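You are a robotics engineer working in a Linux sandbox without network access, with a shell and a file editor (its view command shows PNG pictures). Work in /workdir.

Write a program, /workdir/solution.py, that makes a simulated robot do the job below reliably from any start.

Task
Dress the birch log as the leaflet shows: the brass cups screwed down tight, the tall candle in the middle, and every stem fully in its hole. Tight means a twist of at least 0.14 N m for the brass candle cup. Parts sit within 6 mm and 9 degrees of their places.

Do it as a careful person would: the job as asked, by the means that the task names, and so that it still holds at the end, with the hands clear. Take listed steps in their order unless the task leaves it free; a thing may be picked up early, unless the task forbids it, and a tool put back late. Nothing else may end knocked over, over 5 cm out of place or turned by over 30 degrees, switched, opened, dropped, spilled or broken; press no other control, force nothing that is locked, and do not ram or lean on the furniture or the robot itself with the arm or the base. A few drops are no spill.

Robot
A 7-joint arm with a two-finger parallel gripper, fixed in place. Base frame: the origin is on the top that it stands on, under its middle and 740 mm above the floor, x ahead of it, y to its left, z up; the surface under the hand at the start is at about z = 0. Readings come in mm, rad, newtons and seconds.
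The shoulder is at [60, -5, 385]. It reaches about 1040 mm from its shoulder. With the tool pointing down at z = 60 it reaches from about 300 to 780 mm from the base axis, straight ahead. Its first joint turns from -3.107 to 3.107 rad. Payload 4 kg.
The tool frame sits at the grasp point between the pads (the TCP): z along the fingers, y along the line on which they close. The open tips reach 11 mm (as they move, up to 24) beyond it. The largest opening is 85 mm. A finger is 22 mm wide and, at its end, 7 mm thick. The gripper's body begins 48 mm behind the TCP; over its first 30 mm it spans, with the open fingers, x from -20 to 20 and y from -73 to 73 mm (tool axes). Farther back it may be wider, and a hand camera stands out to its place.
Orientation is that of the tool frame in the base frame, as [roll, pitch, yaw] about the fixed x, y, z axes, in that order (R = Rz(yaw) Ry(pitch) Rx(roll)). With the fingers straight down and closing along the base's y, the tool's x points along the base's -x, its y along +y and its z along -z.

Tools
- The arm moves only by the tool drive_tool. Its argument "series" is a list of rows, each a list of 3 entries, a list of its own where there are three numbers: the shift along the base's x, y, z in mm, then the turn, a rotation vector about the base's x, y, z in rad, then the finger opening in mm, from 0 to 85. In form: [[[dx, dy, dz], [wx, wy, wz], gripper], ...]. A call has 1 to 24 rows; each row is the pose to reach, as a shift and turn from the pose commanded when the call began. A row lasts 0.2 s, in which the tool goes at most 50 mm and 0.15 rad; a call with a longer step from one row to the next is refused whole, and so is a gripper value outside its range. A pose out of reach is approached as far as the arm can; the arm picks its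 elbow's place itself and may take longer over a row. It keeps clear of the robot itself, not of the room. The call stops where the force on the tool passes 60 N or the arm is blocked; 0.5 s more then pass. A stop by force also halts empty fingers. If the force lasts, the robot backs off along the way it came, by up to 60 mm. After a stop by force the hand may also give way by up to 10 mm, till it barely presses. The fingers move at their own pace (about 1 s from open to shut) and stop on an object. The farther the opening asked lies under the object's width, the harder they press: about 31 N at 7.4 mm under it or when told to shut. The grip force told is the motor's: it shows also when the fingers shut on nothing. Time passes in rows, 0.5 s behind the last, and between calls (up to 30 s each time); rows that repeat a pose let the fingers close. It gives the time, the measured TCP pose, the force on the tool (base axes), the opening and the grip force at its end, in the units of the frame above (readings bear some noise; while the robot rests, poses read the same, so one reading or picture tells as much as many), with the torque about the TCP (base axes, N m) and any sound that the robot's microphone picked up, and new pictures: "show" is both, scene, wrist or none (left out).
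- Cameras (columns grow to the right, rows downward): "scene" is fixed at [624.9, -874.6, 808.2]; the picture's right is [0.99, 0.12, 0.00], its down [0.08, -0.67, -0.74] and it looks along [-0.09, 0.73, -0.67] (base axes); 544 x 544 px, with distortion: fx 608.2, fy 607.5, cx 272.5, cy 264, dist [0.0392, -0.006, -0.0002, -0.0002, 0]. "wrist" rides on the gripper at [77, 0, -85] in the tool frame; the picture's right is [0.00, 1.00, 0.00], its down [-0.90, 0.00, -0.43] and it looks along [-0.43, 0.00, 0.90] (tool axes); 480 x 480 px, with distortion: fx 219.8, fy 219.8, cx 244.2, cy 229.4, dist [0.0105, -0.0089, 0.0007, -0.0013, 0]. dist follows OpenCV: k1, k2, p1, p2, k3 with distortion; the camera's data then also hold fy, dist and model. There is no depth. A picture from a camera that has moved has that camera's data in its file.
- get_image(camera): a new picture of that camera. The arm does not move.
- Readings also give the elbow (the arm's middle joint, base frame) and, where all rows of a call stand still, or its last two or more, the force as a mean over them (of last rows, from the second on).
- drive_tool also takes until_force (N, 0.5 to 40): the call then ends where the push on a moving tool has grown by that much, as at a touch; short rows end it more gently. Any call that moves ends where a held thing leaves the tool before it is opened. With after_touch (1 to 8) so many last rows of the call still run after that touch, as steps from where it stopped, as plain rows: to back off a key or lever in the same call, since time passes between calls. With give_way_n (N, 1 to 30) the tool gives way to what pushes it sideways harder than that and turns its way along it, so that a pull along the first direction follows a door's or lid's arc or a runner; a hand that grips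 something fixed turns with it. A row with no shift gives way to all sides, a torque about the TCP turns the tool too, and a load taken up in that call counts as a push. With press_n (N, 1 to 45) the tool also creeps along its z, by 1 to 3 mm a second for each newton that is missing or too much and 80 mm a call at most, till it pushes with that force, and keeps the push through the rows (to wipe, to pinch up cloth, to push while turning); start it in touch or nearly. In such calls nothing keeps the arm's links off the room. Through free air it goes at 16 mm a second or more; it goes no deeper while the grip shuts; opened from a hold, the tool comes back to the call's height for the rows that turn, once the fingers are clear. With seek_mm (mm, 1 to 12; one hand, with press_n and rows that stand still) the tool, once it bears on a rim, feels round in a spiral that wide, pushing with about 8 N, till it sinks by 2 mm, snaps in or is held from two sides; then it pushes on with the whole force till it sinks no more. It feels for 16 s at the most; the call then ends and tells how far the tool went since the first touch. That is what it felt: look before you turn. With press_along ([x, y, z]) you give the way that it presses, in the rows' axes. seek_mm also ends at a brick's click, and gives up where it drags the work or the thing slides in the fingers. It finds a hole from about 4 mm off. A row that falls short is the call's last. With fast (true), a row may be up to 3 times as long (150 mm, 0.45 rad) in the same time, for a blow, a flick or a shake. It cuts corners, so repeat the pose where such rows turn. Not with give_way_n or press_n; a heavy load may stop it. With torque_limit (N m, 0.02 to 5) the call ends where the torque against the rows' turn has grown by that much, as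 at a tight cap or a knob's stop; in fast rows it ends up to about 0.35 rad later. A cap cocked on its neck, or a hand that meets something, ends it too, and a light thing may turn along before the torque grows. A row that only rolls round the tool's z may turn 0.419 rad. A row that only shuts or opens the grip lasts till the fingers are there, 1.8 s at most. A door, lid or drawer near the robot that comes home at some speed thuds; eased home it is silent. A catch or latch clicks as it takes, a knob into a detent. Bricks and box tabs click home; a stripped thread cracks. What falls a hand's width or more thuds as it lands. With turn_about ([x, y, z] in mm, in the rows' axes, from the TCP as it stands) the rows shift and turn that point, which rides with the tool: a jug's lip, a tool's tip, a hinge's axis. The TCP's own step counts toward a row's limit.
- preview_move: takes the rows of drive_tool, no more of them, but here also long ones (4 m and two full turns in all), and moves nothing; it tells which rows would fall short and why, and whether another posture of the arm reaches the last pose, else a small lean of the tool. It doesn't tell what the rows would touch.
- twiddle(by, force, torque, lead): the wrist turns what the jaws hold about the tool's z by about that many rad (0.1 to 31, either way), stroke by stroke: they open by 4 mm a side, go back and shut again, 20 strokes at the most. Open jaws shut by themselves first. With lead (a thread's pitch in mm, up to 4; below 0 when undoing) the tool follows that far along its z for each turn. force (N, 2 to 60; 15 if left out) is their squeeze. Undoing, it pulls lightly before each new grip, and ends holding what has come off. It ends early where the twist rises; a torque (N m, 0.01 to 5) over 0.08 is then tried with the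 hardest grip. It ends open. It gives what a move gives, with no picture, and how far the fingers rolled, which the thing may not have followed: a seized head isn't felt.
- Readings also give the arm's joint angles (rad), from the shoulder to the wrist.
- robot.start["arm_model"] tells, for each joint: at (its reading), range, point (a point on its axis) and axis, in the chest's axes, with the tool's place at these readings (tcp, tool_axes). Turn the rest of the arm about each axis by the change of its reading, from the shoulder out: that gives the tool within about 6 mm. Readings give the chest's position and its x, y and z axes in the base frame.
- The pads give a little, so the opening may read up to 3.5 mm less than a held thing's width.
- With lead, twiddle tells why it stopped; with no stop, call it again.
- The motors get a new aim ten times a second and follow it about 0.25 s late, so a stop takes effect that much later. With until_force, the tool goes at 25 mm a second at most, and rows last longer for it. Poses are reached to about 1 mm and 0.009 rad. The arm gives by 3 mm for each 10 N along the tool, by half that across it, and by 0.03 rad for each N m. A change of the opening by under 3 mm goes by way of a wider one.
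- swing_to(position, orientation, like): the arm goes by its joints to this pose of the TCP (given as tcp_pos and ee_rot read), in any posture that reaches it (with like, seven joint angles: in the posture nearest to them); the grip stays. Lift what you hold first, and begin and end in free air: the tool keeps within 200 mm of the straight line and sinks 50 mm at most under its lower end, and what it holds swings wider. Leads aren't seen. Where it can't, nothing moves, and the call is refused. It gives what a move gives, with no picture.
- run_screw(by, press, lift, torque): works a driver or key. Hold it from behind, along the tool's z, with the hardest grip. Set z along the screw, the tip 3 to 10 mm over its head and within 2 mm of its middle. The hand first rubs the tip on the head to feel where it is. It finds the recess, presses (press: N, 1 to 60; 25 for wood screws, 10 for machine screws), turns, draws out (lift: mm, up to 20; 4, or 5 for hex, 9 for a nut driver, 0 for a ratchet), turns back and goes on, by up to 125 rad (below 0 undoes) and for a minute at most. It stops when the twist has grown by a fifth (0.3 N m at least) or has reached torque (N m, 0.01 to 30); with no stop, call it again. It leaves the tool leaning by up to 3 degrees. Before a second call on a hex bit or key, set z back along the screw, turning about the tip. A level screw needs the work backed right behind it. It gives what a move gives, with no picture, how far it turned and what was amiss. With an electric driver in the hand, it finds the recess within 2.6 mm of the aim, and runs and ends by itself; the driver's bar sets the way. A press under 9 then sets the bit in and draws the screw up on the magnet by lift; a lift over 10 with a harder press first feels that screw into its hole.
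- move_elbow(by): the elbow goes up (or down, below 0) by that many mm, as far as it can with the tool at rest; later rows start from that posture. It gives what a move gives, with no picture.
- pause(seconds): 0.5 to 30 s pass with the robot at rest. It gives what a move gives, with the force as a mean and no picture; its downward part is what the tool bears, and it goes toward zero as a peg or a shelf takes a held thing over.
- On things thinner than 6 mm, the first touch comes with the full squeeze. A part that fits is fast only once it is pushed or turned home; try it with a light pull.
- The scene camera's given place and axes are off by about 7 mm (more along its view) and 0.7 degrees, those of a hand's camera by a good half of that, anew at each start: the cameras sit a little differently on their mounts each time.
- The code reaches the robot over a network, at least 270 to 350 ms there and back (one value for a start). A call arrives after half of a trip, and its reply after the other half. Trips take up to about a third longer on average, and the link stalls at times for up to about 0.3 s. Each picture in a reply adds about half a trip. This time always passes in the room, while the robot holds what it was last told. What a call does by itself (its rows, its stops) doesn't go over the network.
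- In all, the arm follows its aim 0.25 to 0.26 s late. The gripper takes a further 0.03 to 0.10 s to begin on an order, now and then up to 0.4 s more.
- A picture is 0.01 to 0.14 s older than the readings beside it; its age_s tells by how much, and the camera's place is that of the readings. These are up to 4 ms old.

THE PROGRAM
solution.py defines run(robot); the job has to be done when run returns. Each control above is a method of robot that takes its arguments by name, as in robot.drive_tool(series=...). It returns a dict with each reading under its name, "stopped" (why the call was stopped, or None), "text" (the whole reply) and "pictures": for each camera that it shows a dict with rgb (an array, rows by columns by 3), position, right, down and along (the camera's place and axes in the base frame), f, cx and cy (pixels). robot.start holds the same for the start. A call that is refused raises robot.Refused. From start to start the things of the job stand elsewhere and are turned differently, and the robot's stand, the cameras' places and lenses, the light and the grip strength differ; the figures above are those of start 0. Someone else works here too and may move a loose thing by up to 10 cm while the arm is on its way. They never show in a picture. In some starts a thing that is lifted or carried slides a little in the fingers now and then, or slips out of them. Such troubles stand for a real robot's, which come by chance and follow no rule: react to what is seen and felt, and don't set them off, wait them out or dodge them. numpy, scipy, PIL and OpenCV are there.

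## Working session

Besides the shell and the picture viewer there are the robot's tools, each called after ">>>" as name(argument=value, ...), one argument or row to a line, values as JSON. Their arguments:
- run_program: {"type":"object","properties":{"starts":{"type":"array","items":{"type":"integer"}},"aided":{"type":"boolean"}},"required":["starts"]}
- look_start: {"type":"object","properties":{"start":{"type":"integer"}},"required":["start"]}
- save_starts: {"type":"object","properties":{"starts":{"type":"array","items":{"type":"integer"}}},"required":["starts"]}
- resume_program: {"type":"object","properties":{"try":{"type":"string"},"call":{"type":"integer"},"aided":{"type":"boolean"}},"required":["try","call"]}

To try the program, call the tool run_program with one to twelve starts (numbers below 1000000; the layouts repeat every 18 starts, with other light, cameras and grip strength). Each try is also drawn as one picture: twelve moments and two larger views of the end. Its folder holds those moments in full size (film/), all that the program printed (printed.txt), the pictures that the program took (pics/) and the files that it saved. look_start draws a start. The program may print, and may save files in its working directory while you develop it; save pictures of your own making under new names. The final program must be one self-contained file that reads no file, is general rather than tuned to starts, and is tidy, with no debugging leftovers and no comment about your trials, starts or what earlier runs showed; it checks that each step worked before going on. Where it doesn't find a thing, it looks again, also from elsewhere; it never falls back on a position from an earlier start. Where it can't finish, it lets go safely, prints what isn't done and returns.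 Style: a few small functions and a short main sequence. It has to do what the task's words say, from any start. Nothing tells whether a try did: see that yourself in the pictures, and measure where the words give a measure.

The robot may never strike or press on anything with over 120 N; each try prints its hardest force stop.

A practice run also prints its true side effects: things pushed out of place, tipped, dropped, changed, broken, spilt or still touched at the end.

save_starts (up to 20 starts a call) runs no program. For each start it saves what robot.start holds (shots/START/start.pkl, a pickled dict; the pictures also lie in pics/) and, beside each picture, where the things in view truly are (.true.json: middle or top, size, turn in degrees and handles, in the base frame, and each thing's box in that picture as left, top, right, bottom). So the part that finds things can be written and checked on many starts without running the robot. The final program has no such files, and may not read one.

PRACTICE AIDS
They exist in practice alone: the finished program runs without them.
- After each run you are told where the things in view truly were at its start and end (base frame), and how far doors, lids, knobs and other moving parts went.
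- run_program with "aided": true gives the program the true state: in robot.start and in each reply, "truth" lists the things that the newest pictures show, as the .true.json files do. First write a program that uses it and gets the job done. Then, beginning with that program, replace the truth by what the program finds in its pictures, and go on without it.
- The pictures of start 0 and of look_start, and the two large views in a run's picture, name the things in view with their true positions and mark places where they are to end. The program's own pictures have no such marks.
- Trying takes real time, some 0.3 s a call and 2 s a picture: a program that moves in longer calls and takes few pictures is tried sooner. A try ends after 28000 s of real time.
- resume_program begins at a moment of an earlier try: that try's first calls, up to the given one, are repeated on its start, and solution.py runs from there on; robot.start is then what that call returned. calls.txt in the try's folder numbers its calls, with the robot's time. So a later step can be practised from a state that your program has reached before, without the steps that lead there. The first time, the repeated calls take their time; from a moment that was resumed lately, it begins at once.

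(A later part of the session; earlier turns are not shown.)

```bash
cd /workdir && cat src/p1_vision.py
```

```text
# ---------------------------------------------------------------- pictures

def ramp(x, low, high):
    return np.clip((x - low) / (high - low), 0, 1)


def colour_maps(rgb):
    """How much each pixel looks like each material, from 0 to 1."""
    rgb = cv2.GaussianBlur(rgb.astype(np.float32), (0, 0), 0.6)
    r, b = (np.log((rgb[..., k] + 6) / (rgb[..., 1] + 6)) for k in (0, 2))
    light = rgb.max(2)
    red = ramp(r, 0.45, 0.8)
    brass = ramp(-b - r, 0.1, 0.3) * ramp(-b, 0.35, 0.55) * ramp(r, 0.0, 0.1)
    plain = (1 - red) * (1 - brass)
    return {'red': red, 'brass': brass,
            'green': ramp(-r - b, 0.18, 0.45) * ramp(-r, -0.04, 0.08) * ramp(-b, 0.0, 0.14),
            'brown': ramp(r - b, -0.1, 0.3) * ramp(r, -0.05, 0.14) * ramp(-light, -185, -135) * plain,
            'wood': ramp(r - b, 0.1, 0.22) * ramp(light, 110, 140) * ramp(r, -0.05, 0) * plain,
            'white': ramp(light, 80, 115) * ramp(r - b, -0.16, -0.04) * ramp(b - r, -0.26, -0.16),
            'table': ramp(b - r, 0.1, 0.2) * ramp(b, 0.02, 0.07) * ramp(light, 35, 50)}


def tool_pose(reading):
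    return np.array(reading['tcp_pos']), Rotation.from_euler('xyz', reading['ee_rot']).as_matrix()


class View:
    """A picture from the hand camera. mount is the camera's shift and turn from its given place."""

    def __init__(self, reading, mount):
        self.reading, self.picture = reading, reading['pictures']['wrist']
        self.maps = colour_maps(self.picture['rgb'])
        position, rot = tool_pose(reading)
        self.given = np.array(self.picture['position']), Rotation.from_matrix(
            [self.picture[k] for k in ('right', 'down', 'along')]).as_matrix()
        self.place, self.axes = self.pose(mount)
        hand = np.zeros(self.picture['rgb'].shape[:2], np.uint8)
        for block in finger_blocks(reading['finger_gap'])[:-2]:
            corners = self.project(position + block @ rot.T, flat=True).clip(-2000, 2000)
            cv2.fillConvexPoly(hand, cv2.convexHull(corners.astype(np.int32)), 1)
        hand[400:] = 1
        margin = 5 if mount.any() else 41
        self.maps['clear'] = 1 - cv2.dilate(hand, np.ones((margin, margin))).astype(np.float32)

    def pose(self, mount):
        place, axes = self.given
        return place + mount[:3] @ axes, Rotation.from_rotvec(-mount[3:]).as_matrix() @ axes

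    def project(self, points, mount=None, flat=False):
        """Pixels of base-frame points; those out of sight land outside the picture."""
        place, axes = (self.place, self.axes) if mount is None else self.pose(mount)
        lens, q = self.picture, (points - place) @ axes.T
        depth = np.maximum(q[..., 2], 1e-3)
        x, y = q[..., 0] / depth, q[..., 1] / depth
        if not flat:
            k1, k2, p1, p2, k3 = lens['dist']
            rr = np.minimum(x * x + y * y, 3)
            radial = 1 + rr * (k1 + rr * (k2 + rr * k3))
            x, y = (x * radial + 2 * p1 * x * y + p2 * (rr + 2 * x * x),
                    y * radial + p1 * (rr + 2 * y * y) + 2 * p2 * x * y)
        pixels = np.stack([lens['f'] * x + lens['cx'], lens['fy'] * y + lens['cy']], -1)
        return pixels if flat else np.where(q[..., 2:] > 30, pixels, -99.0)

    def sample(self, name, pixels):
        grid = np.ascontiguousarray(pixels.clip(-99, 999), np.float32).reshape(len(pixels), -1, 2)
        return cv2.remap(self.maps[name], grid, None, cv2.INTER_LINEAR).reshape(pixels.shape[:-1])

    def contrast(self, colour, points, outward, step, inner=np.inf, shrinks=1):
        """How sharply the colour ends along each outline, and how many of its points are in sight.

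        Blur makes a patch of colour look smaller, so the edge may lie up to shrinks - 1 steps inside.
        """
        pixels = self.project(points)
        offsets = np.maximum(step * np.arange(-2 - shrinks, 4), -inner)[:, None]
        probes = pixels[:, :, None] + (self.project(points + outward) - pixels)[:, :, None] * offsets
        seen = self.sample('clear', probes[:, :, [0, -1]]).prod(2)
        values = (self.sample(colour, probes) * seen[..., None]).sum(1)
        edges = [values[:, k:k + 7] @ [0.25, 0.35, 0.4, 0, -0.4, -0.35, -0.25] for k in range(shrinks)]
        return np.max(edges, 0), seen.sum(1)


def search(score, spread, rounds=18, count=160):
    """The offset with the highest score, by sampling ever closer round the best ones."""
    mean, cover = np.zeros(len(spread)), np.diag(np.square(spread))
    for _ in range(rounds):
        trials = RANDOM.multivariate_normal(mean, cover, count)
        best = trials[np.argsort(-score(trials))[:count // 8]]
        cover = 0.3 * cover + 0.7 * (best - mean).T @ (best - mean) / len(best)
        mean = best.mean(0)
    return mean


# ---------------------------------------------------------------- fitting parts

def outline_groups(shape):
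    """Outline points as groups of (colour, discs, angles): each is the discs' farthest point that way."""
    def shaft(radius, first, last):
        stations = np.repeat(np.linspace(first, last, 7), 2)
        return np.stack([stations, np.full(14, radius)], -1)[:, None], np.radians([90, -90] * 7)

    def cap(discs, degrees):
        return np.array(discs, float)[None], np.radians(degrees)

    body = shape.profile
    if shape.stem:
        return [(shape.colour, *cap(body, np.linspace(-150, 150, 21))),
                (shape.stem, *shaft(STEM_RADIUS, 6, min(body[0][0] - 8, 40))),
                (shape.stem, *cap([(0.5, 1), (4.5, STEM_RADIUS)], [135, 158, 180, 202, 225]))]
    if body[1][0] - body[0][0] > 30:
        return [(shape.colour, *shaft(body[0][1], 25, body[1][0] - 5)),
                (shape.colour, *cap(body[:1], np.linspace(110, 250, 8))),
                (shape.colour, *cap(body[1:], np.linspace(-70, 70, 8)))]
    return [(shape.colour, *cap(body, np.arange(0, 360, 12)))]


def outline(discs, angles, tips, axes, eye):
    """Points on the outline of a stack of discs as seen from eye, and the outward direction there."""
    stations, radii = np.broadcast_to(discs, (len(angles), *discs.shape[1:])).transpose(2, 0, 1)
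    tips, axes, rows = tips[:, None], axes[:, None], np.arange(len(angles))
    sight = unit(tips + stations.mean(1)[:, None] * axes - eye)
    across = unit(np.cross(axes, sight))
    outward = np.cos(angles)[:, None] * np.cross(sight, across) + np.sin(angles)[:, None] * across
    for _ in range(2):
        along = dot(outward, axes)
        radial = outward - along * axes
        widest = np.argmax(stations * along + radii * norm(radial)[..., None], -1)
        points = tips + stations[rows, widest, None] * axes + radii[rows, widest, None] * unit(radial)
        sight = unit(points - eye)
        outward = unit(outward - dot(outward, sight) * sight)
    return points, outward


def evidence(kind, tips, axes, view, step):
    """Outline contrast of many poses of a part in one view, and the number of points in sight."""
    return np.sum([view.contrast(colour, *outline(discs, angles, tips, axes, view.place), step,
                                 discs[..., 1].max(), 3 if discs.shape[1] > 2 else 1)
                   for colour, discs, angles in outline_groups(SHAPES[kind])], 0)


def likeness(part, views):
    """How well the pictures that show it best agree with this pose of a part, from 0 to 1."""
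    results = [evidence(part.kind, part.tip[None], part.axis[None], view, 1.6) for view in views]
    return float(np.mean(sorted(total[0] / max(count[0], 22) for total, count in results)[-2:]))


def fit(part, views, slack, tilt, axes, cost, steps):
    """The pose near that of part which suits the pictures best.

    slack and tilt tell how far off it may be along and about the axes; cost(tips, axes, offsets)
    is the price of unlikely poses.
    """
    spread = np.r_[np.broadcast_to(slack, 3), np.broadcast_to(tilt, 3)] + 1e-6
    weights = [200 / max(norm(part.middle - view.place), 150) for view in views]

    def poses(offsets):
        axis = unit(part.axis + np.cross(offsets[:, 3:] @ axes.T, part.axis))
        return part.middle + offsets[:, :3] @ axes.T - part.shape.middle * axis, axis

    def score(offsets, step):
        tips, axis = poses(offsets)
        return (sum(w * evidence(part.kind, tips, axis, view, step)[0] for w, view in zip(weights, views))
                - cost(tips, axis, offsets / spread))

    best = np.zeros(6)
    for stage, step in enumerate(steps):
        best = best + search(lambda trials: score(best + trials, step), spread / 3 ** stage, 12)
    return Part(part.kind, *(v[0] for v in poses(best[None])))


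def unrest(kind, tips, axes, room):
    """How far lying parts in these poses would float above, or sink into, what they lie on."""
    stations, radii = np.array(SHAPES[kind].profile).T
    points = tips[:, None] + stations[:, None] * axes[:, None]
    rims = points - radii[:, None] * unit(Z - axes[:, 2:] * axes)[:, None]
    gap = np.minimum(room.fixed_distance(rims), room.fixed_distance(points) - 0.5 * radii).min(1)
    propped = 100 * abs(axes[:, 2]) if 'candle' in kind else 0
    return np.minimum(abs(gap), 15) + np.maximum(-gap, 0) + np.maximum(-room.fixed_distance(tips), 0) + propped


def fit_resting(part, views, room, slack, steps=(2.0, 0.9)):
    """Fit a loose part: it lies on something, or stands upright on its foot or in its hole."""
    if part.axis[2] < 0.93:
        return fit(part, views, slack, slack / 40, np.eye(3),
                   lambda tips, axes, _: 0.7 * unrest(part.kind, tips, axes, room), steps)
    foot = HOLDER_TOP * room.over_holder(part.middle) if part.kind == 'cup' else SOCKET_FLOOR
    standing = Part(part.kind, np.r_[part.middle[:2], foot], Z)
    return fit(standing, views, (slack, slack, 0), 0.03 * bool(part.shape.stem), np.eye(3),
               lambda tips, axes, offsets: np.square(offsets[:, 3:]).sum(1), steps)


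def recognise(kind, centre, views, room):
    """The likeness and the best pose of a part of this kind whose body is about at centre."""
    shape, results = SHAPES[kind], []
    station = shape.middle if shape.stem else shape.profile[-1][0] / 2

    def consider(guess, bonus):
        part = fit_resting(guess, views, room, 5, (1.8,))
        odd = unrest(kind, part.tip[None], part.axis[None], room)[0] if guess.axis[2] < 0.93 else 0
        results.append((likeness(part, views) + bonus - 0.015 * odd, part))
        return part.tip + station * part.axis

    if not shape.stem or room.over_holder(centre):
        consider(Part(kind, centre - station * Z, Z), 0.1)
    if kind == 'cup':
        consider(Part(kind, centre * [1, 1, 0] + 34 * Z, -Z), -0.1)
    for jitter in (2, 0.5)[:1 + bool(shape.stem)]:
        axes = unit(RANDOM.normal(0, 1, (1500, 3)) * [1, 1, 0.3 if shape.stem else 0.03])
        tips = centre - station * axes + RANDOM.normal(0, jitter, axes.shape) * [1, 1, 3]
        scores = sum(evidence(kind, tips, axes, view, 2.2)[0] for view in views)
        best = np.argmax(scores - 0.5 * unrest(kind, tips, axes, room) - 99 * (axes[:, 2] > 0.9))
        centre = consider(Part(kind, tips[best], axes[best]), 0)
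    return max(results, key=lambda result: result[0])


# ---------------------------------------------------------------- fitting the log

def fit_log_outline(log, views, slack):
    """The log's pose from the edges of its flat top, and how well they show."""
    along, across = np.linspace(-160, 160, 33), np.linspace(-20, 20, 8)
    points = np.array([(x, s * FLAT_HALF, LOG_TOP) for s in (-1, 1) for x in along]
                      + [(s * LOG_HALF, y, LOG_TOP) for s in (-1, 1) for y in across])
    outward = np.array([s * Y for s in (-1, 1) for _ in along] + [s * X for s in (-1, 1) for _ in across])

    def edges(poses, step):
        return np.sum([view.contrast('wood', placed(poses, points), placed(poses * Z, outward), step)
                       for view in views], 0)

    for stage, step in enumerate((3.5, 1.0)):
        log = log + search(lambda trials: edges(log + trials, step)[0] - norm(trials) / 20,
                           np.array([1, 1, 1 / 200]) * slack / 3 ** stage, 10)
    total, count = edges(log[None], 1.6)
    return log, total[0] / max(count[0], 20)


def dark_spots(view):
    """Pixels of the middles of dark ovals on a light ground."""
    grey = view.picture['rgb'].mean(2)
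    ground = ndimage.grey_closing(grey, size=(25, 25))
    dark = (1 - grey / (ground + 1)) * (ground > 80)
    labels, _ = ndimage.label(dark > 0.38)
    spots = [(-999, -999)]
    for number, box in enumerate(ndimage.find_objects(labels), 1):
        rows, columns = np.nonzero(labels[box] == number)
        weights = np.minimum(dark[box][rows, columns], 0.6) - 0.3
        if 3 < len(rows) < 500 and dark[box].max() > 0.5:
            oval = 4 * np.pi * np.sqrt(np.linalg.det(np.cov(columns, rows, bias=True) + np.eye(2) / 12))
            if len(rows) > 0.9 * oval:
                spots.append(np.average([columns + box[1].start, rows + box[0].start], 1, weights))
    return np.array(spots)


def fit_log_holes(log, views, holes, mount, mount_slack=0.0, tolerances=(4, 2)):
    """The log's pose and the camera's mount from the empty holes, and the holes that were seen."""
    mouths, spots = np.array([h.tip for h in holes]).reshape(-1, 3), [dark_spots(view) for view in views]
    start = np.r_[log, mount]
    scale = np.r_[4, 4, 0.01, np.repeat([6, 0.012], 3) * mount_slack + 1e-9]
    offset, matches = np.zeros(9), []

    def misses(offset):
        values = start + offset * scale
        points = placed(values[:3], mouths)
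        return np.concatenate([view.project(points[k], values[3:]) - spot for view, k, spot in matches] + [0.3 * offset])

    for tolerance in tolerances:
        values, matches = start + offset * scale, []
        for view, found in zip(views, spots):
            for k, point in enumerate(placed(values[:3], mouths)):
                gaps = norm(found - view.project(point, values[3:]))
                if gaps.min() * norm(point - view.place) / view.picture['f'] < tolerance:
                    matches.append((view, k, found[gaps.argmin()]))
        offset = least_squares(misses, offset, loss='soft_l1', f_scale=0.4).x
    values = start + offset * scale
    return values[:3], values[3:], [holes[k] for _, k, _ in matches]


# ---------------------------------------------------------------- reading the whole table

CELL = 5
GROUND = np.stack([*np.meshgrid(*[np.arange(-1100, 1100, CELL)] * 2, indexing='ij'), np.zeros((440, 440))], -1)


def overhead(views, height, colours):
    """For each colour, what the views show on a level plane: colours by views by cells."""
    pixels = [view.project(GROUND + height * Z) for view in views]
    seen = np.array([view.sample('clear', p) for view, p in zip(views, pixels)])
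    layers = [np.array([view.sample(colour, p) for view, p in zip(views, pixels)]) * seen for colour in colours]
    return [layer.sum(0) / (seen.sum(0) + 0.3) for layer in layers], [layer.max(0) for layer in layers]


def match(pattern, period):
    """Pose of the best match of rectangles (layer, weight, half length, y from, y to) on the ground."""
    window = GROUND[170:271, 170:271]

    def best_at(angle):
        x, y, _ = np.moveaxis(local(Z * angle, window), -1, 0)
        response = sum(cv2.filter2D(layer.astype(np.float32), -1, weight * ramp(half - abs(x), -2.5, 2.5)
                                    * ramp(np.minimum(y - low, high - y), -2.5, 2.5))
                       for layer, weight, half, low, high in pattern)
        cell = np.unravel_index(response.argmax(), response.shape)
        return response[cell], *GROUND[cell][:2], angle

    rough = max(map(best_at, np.radians(np.arange(0, period, 8))))
    return np.array(max(map(best_at, rough[3] + np.radians(np.arange(-5, 6))))[1:])


def find_log(views):
    (wood, white), _ = overhead(views, LOG_TOP, ('wood', 'white'))
    return match([(wood, 2, LOG_HALF, -FLAT_HALF, FLAT_HALF), (wood, -1, LOG_HALF + 25, -46, 46),
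                  (white * (wood < 0.5), 0.3, LOG_HALF, -44, 44)], 180)


def find_holder(views):
    (wood,), _ = overhead(views, HOLDER_TOP, ('wood',))
    inner, outer = HOLDER_HALF, HOLDER_HALF + 20
    return match([(wood, 2, inner, -inner, inner), (wood, -1, outer, -outer, outer)], 90)


def find_table(views):
    """The ground cells where the table is bare, and those within its edges."""
    _, (table,) = overhead(views, 0, ('table',))
    labels, _ = ndimage.label(ndimage.binary_opening(table > 0.6, iterations=2))
    bare = labels == np.bincount(labels[labels > 0]).argmax()
    hull = cv2.convexHull(np.argwhere(bare.T).astype(np.int32))
    return bare, cv2.fillConvexPoly(np.zeros(bare.shape, np.uint8), hull, 1) > 0


def find_leaflet(views, bare, table):
    """The middle of the leaflet's lower edge (it faces its -y), and the wall's distance behind that."""
    (white,), _ = overhead(views, 0, ('white',))
    pose = match([(bare, 1, LEAFLET_HALF + 30, -30, 120), (bare, -2, LEAFLET_HALF, 0, 120),
                  (white * table * ~bare, 1, LEAFLET_HALF, 0, 120)], 360)
    return pose, max(np.percentile(local(pose, GROUND[bare])[:, 1], 99), LEAFLET_DEEP)


def colour_peaks(views, room, colour):
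    """The places in free space where the views agree on a blob of this colour, the clearest first."""
    heights = np.array([12, 24, 38, 54, 70, 86])
    stack = np.array([overhead(views, height, [colour])[0][0] for height in heights])
    blobs = ndimage.gaussian_filter(stack, (0, 1.5, 1.5)) - 0.8 * ndimage.gaussian_filter(stack, (0, 6, 6))
    level, i, j = np.nonzero((blobs > 0.06) & room.table)
    centres = (GROUND[i, j] + np.outer(heights[level], Z))[np.argsort(-blobs[level, i, j])]
    centres = centres[(room.fixed_distance(centres) > 9) & (room.dressing_distance(centres) > 10)]
    peaks = []
    while len(centres) and len(peaks) < 12:
        peaks.append(centres[0])
        centres = centres[norm((centres - centres[0]) * [1, 1, 0.4]) > 30]
    return peaks


def find_parts(views, room, colour, wanted):
    """The loose parts of one colour, as far as they show. wanted has a kind for each of them."""
    guesses, parts, wanted = [], [], list(wanted)
    for centre in colour_peaks(views, room, colour)[:len(wanted) + 4]:
        near = [view for view in views if view.sample('clear', view.project(centre[None, None]))[0, 0] > 0.5]
        near = sorted(near, key=lambda view: norm(view.place - centre))[:4]
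        guesses += [(*recognise(kind, centre, near, room), near) for kind in sorted(set(wanted)) if near]
    for score, part, near in sorted(guesses, key=lambda guess: -guess[0]):
        if score > 0.25 and part.kind in wanted and all(other.distance(part.middle) > 6 for other in parts):
            wanted.remove(part.kind)
            parts.append(fit_resting(part, near, room, 2, (1.2,)))
            parts[-1].score = score
    return parts


def read_table(views, room, wanted):
    """Enter the big things and the loose parts into room."""
    room.bare, room.table = find_table(views)
    room.leaflet, room.wall = find_leaflet(views, room.bare, room.table)
    room.holder, room.loose = find_holder(views), []
    for colour in ('red', 'brass', 'green', 'brown', 'white'):
        kinds = [kind for kind in wanted if SHAPES[kind].colour == colour]
        room.loose += find_parts(views, room, colour, kinds) if kinds else []
        row = np.array([part.tip[:2] for part in room.loose if 'candle' in part.kind and part.axis[2] > 0.9])
        if len(row) == 3:
            along = np.linalg.svd(row - row.mean(0))[2][0]
            room.rack = np.r_[row.mean(0), np.arctan2(along[1], along[0])]
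```

```bash
cd /workdir && cat src/p2_planner.py
```

```text
# ---------------------------------------------------------------- the arm's postures

SHOULDER, UPPER_ARM, FOREARM, HAND = np.array([60, 0, 384.8]), 420.8, 314.4, 309.5
JOINT_AXES = np.array([Z, Y, -Z, Y, -Z, Y, -Z])
JOINT_LIMITS = np.array([3.05, 2.2, 3.05, 2.53, 3.05, 2.04, 3.05])
SWIVELS = np.radians(np.repeat(np.arange(-60, 61, 10), 2))


def forward(joints):
    """Elbow, wrist, TCP and tool rotation for rows of joint angles."""
    rot, points = np.eye(3), [SHOULDER]
    for k, length in enumerate([0, UPPER_ARM, 0, FOREARM, 0, HAND, 0]):
        rot = rot @ turn(JOINT_AXES[k], joints[..., k])
        points += [points[-1] + length * rot[..., 2]] if length else []
    return *points[1:], rot @ turn(Z, np.pi)


def postures(position, rot):
    """Joint angles for a tool pose, one row for each elbow swivel and wrist bend, and their ease."""
    wrist = position - HAND * rot[:, 2] - SHOULDER
    span, towards = min(norm(wrist), UPPER_ARM + FOREARM - 0.01), unit(wrist)
    bend = np.arccos(np.clip((span ** 2 - UPPER_ARM ** 2 - FOREARM ** 2) / (2 * UPPER_ARM * FOREARM), -1, 1))
    rise = np.arctan2(FOREARM * np.sin(bend), UPPER_ARM + FOREARM * np.cos(bend))
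    aside = np.stack([np.cos(SWIVELS), np.sin(SWIVELS)], -1) @ frame(towards, Z).T[:2]
    elbow = np.cos(rise) * towards + np.sin(rise) * aside
    ahead, flip = np.sign(elbow[:, :2] @ wrist[:2]), np.resize([1, -1], len(SWIVELS))
    q1, q2 = np.arctan2(ahead * elbow[:, 1], ahead * elbow[:, 0]), ahead * np.arccos(elbow[:, 2])
    upper = turn(Z, q1) @ turn(Y, q2)
    forearm = np.einsum('nij,ni->nj', upper, wrist - UPPER_ARM * elbow)
    q3 = -np.arctan2(forearm[:, 1], forearm[:, 0])
    rest = (upper @ turn(-Z, q3) @ turn(Y, bend)).transpose(0, 2, 1) @ rot @ turn(Z, np.pi)
    joints = np.stack([q1, q2, q3, np.full_like(q1, bend), -np.arctan2(flip * rest[:, 1, 2], flip * rest[:, 0, 2]),
                       flip * np.arccos(rest[:, 2, 2].clip(-1, 1)),
                       -np.arctan2(flip * rest[:, 2, 1], -flip * rest[:, 2, 0])], -1)
    ease = np.minimum((JOINT_LIMITS - abs(joints)).min(1), np.minimum(0.1 + abs(joints[:, 5]), bend - 0.2))
    return joints, np.minimum(ease, 0.4) - 0.1 * abs(SWIVELS) - 0.02 * abs(joints[:, [2, 4, 6]]).sum(1) * (ease > 0.2)


def arm_clearance(room, joints):
    elbow, wrist, _, _ = forward(joints)
    along = np.linspace(0, 1, 5)[:, None, None]
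    points = np.concatenate([elbow + along * (wrist - elbow), elbow + 0.6 * along * (SHOULDER - elbow)])
    return room.fixed_distance(points).min(0) - 48


def best_posture(room, positions, rot):
    """The easiest way to hold rot at all these positions: its ease and the joints at the last one."""
    joints, ease = map(np.array, zip(*[postures(position, rot) for position in positions]))
    ease = ease.min(0) - (abs(np.diff(joints, axis=0)).max((0, 2), initial=0) > 1.2)
    ease -= np.min([arm_clearance(room, rows) for rows in joints], 0) < 15
    return ease.max(), joints[-1, ease.argmax()]


# ---------------------------------------------------------------- keeping clear

def hand_points(gap):
    """Points on the hand in the tool frame, and the room that each of them needs."""
    blocks = finger_blocks(gap).reshape(-1, 2, 2, 2, 3)
    three = np.array([[1, 0], [0.5, 0.5], [0, 1]])
    fingers = np.unique(np.einsum('ai,cj,nibjd->nabcd', three, three, blocks).reshape(-1, 3).round(1), axis=0)
    body = ([(0, 0, z, 42) for z in range(-115, -320, -28)]
            + [(x, 0, -98, 22) for x in (45, 65, 83)] + [(-42, y, z, 20) for y in (-10, 10) for z in (-92, -110)]
            + [(x, y, -149, 20) for x in (40, 64) for y in (-32, 0, 32)])
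    body = np.array(body, float)
    return np.r_[fingers, body[:, :3]], np.r_[4 * ramp(-fingers[:, 2], 15, 50), body[:, 3]]


def hand_clearance(room, positions, rots, gap, but=None, hold=None):
    """How far the hand, and what it holds, stays from everything in each of these poses."""
    points, radii = hand_points(gap)
    if hold:
        stations, sizes = np.array([(0, STEM_RADIUS)] + hold.shape.profile).T
        points, radii = np.r_[points, hold.tip + np.outer(stations, hold.axis)], np.r_[radii, sizes]
    points = positions[..., None, :] + points @ np.swapaxes(rots, -1, -2)
    return (room.distance(points, but, floor=-3) - radii).min(-1)


def route(room, start, goal, gap, hold):
    """Joint angles to pass between two postures; the shoulder rises on the way as far as needed."""
    routes = []
    for rise in (0, 0.15, 0.3, 0.45, 0.6):
        pieces = max(int(abs(goal - start)[:6].max() / 0.9) + 1, 3 if rise else 1)
        stops = np.linspace(start, goal, pieces + 1)
        stops[1:-1, 1] -= rise
        path = np.concatenate([np.linspace(a, b, 10) for a, b in zip(stops, stops[1:])])
        clear = np.minimum(hand_clearance(room, *forward(path)[2:], gap, hold=hold), arm_clearance(room, path))
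        if clear.min() > min(40, clear[0] - 6, clear[-1] - 6):
            return stops[1:]
        routes.append((clear.min(), stops[1:]))
    clear, stops = max(routes, key=lambda option: option[0])
    if clear < 8:
        raise Failed('there is no free way for the arm')
    return stops


# ---------------------------------------------------------------- choosing grips

BACK_OFF, ABOVE = 65, 130
ROLLS = np.radians(np.arange(0, 360, 10))


@dataclass
class Reach:
    """A tool pose to work at, with the way there from above."""
    score: float
    position: np.ndarray = None
    rot: np.ndarray = None
    gap: float = 0
    top: np.ndarray = None
    joints: np.ndarray = None


def make_hold(kind, angle, bite, skew=0):
    """A part in the tool frame. At angle 0 it points along the fingers, at 90 towards the camera."""
    shape, angle, skew = SHAPES[kind], np.radians(angle), np.radians(skew)
    axis = -np.array([np.sin(angle) * np.cos(skew), np.sin(skew), np.cos(angle) * np.cos(skew)])
    return Part(kind, (finger_reach(shape.width) - bite) * Z - shape.middle * axis, axis)


def aligned(hold, target, rot):
    """The tool pose nearest to rot that brings the held part to target."""
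    axis = rot @ hold.axis
    swing = np.cross(axis, target.axis)
    rot = turn(unit(swing), np.arctan2(norm(swing), axis @ target.axis)) @ rot
    return target.tip - rot @ hold.tip, rot


def reach(room, hold, target, gaps, but=None, entry=None):
    """The best way to have the hand where hold coincides with target.

    gaps are the openings to choose from, the widest first. The hand comes and goes along its
    fingers; with entry, it comes that way with the part.
    """
    rots = frame(target.axis, Z) @ turn(Z, ROLLS) @ frame(hold.axis, Z).T
    rots = rots[rots[:, 2, 2] < -0.35]
    if not len(rots):
        return Reach(-99)
    positions, back = target.tip - rots @ hold.tip, -rots[:, :, 2]
    comfort = 5 * (back[:, 2] - 1) - 4 * abs(rots[:, 2, 1]) * (entry is None)
    shut = hand_clearance(room, positions, rots, hold.shape.width, but)
    best = Reach(-99)
    for k in np.argsort(-np.minimum(shut, 8) - comfort):
        if min(shut[k], 8) + comfort[k] < best.score or shut[k] < -6:
            break
        position, rot = positions[k], rots[k]
        hover = position + (BACK_OFF * back[k] if entry is None else entry)
        top = np.r_[hover[:2], max(hover[2] + 0.6 * ABOVE, 290 if entry is not None else 230)]
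        way = np.r_[np.linspace(position, position + BACK_OFF * back[k], 5), np.linspace(position, hover, 3),
                    np.linspace(hover, top, 5)]
        ease, joints = best_posture(room, [position, hover, top], rot)
        for narrower, gap in enumerate(gaps if ease > 0.05 else []):
            clear = min(hand_clearance(room, way, rot, gap, but).min(), shut[k], 8)
            score = clear + 2 * min(clear - 3, 0) + comfort[k] + 12 * (ease - 0.4) - 1.2 * narrower
            if score > best.score:
                best = Reach(score, position, rot, gap, top, joints)
            if clear >= 7:
                break
    return best


def reach_to_take(room, hold, part, but=None):
    width = hold.shape.width + 45 * abs(hold.axis[1]) * (hold.kind in ('pine', 'cone'))
    return reach(room, hold, part, [min(width + spare, 85) for spare in (24, 15, 9)], but or part)


def home_of(seat):
    """A part that sits fully home in its seat."""
    depth = HOLE_DEPTH if seat.shape.stem else STUD_TOP - CUP_SEAT if seat.kind == 'cup' else SOCKET_DEPTH
    return seat.moved(-depth * seat.axis)


def reach_to_mount(room, hold, seat):
    home = on_log(room.log, home_of(seat))
    return reach(room, hold, home, [hold.shape.width + spare for spare in (12, 7, 4)], seat, 55 * home.axis)


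def reach_to_leave(room, hold, spot, but=None):
    return reach(room, hold, spot, [min(hold.shape.width + 24 + 45 * abs(hold.axis[1]), 85)], but, 50 * Z)


def mounting_holds(room, seat):
    """The holds that suit a seat, with the merit of each."""
    angles = [0] if seat.kind == 'cup' else [30, 40, 50, 60, 70] if seat.shape.stem else [0, 20, 40, 60]
    bites = [10] if seat.kind == 'cup' else [11, 7] if seat.shape.stem else [11, 2]
    holds = [(make_hold(seat.kind, angle, bite), 0.3 * (bite - 11) - 0.06 * max(angle - 45, 0))
             for angle in angles for bite in bites]
    return [(hold, merit + min(reach_to_mount(room, hold, seat).score - 2, 3)) for hold, merit in holds]


def direct_grip(room, part, holds, but=None):
    """The best grip on a part by which it can be mounted: its score, the hold and the reach."""
    best = max(merit for _, merit in holds)
    options = [(hold, merit - best, reach_to_take(room, hold, part, but)) for hold, merit in holds if merit > best - 9]
    return max(((take.score + merit, hold, take) for hold, merit, take in options), key=lambda option: option[0])


def resting_spots(room, kind, but=None, tilt=None):
    """Poses in which a part could be left on free table, the roomiest places first."""
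    cells = GROUND[::4, ::4][ndimage.binary_erosion(room.table, iterations=18)[::4, ::4]]
    merit = np.minimum(room.distance(cells + 25 * Z, but, floor=-999), 120) - 0.2 * abs(norm(cells) - 500)
    tilt, height = tilt or SHAPES[kind].rest
    for _ in range(5):
        centre = cells[merit.argmax()]
        merit = np.where(norm(cells - centre) < 70, -999, merit)
        for yaw in np.radians([0, 45, -45, 90, -90, 135, -135, 180] if tilt else [0]):
            axis = leaning(tilt, turn(Z, yaw) @ unit(-centre))
            yield Part(kind, (centre - 0.7 * SHAPES[kind].middle * axis) * [1, 1, 0] + height * Z, axis)


def moving_grip(room, part, holds):
    """A grip by which a part can be moved to where it is easy to take: score, hold, reach, spot."""
    skews = (0, 25, -25, 50, -50) if part.shape.stem else (0,)
    takes = []
    for skew in skews:
        for angle in np.arange(-150, 181, 15):
            for bite in (11, 6, 2):
                hold = make_hold(part.kind, angle, bite, skew)
                take = reach_to_take(room, hold, part)
                takes.append((take.score + 0.4 * (bite - 11) - 0.1 * abs(skew) - (angle < 0), hold, take))
                if take.score > 3 or take.rot is None:
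                    break
        if skew <= 0 and max(option[0] for option in takes) > 0:
            break
    takes = sorted(takes, key=lambda option: -option[0])[:8]
    best = (-99, None, None, None)
    upturned = part.kind == 'cup' and part.axis[2] < -0.7
    for spot in resting_spots(room, part.kind, part, (90, 19) if upturned else (90, 10.3) if 'candle' in part.kind else None):
        later = 3 if upturned else direct_grip(room, spot, holds, part)[0]
        for score, hold, take in takes:
            if min(score, later) > best[0] + 0.5:
                total = min(score, later, reach_to_leave(room, hold, spot, part).score + 2)
                best = max(best, (total, hold, take, spot), key=lambda option: option[0])
        if best[0] > min(takes[0][0] - 1, 2):
            break
    return best
```

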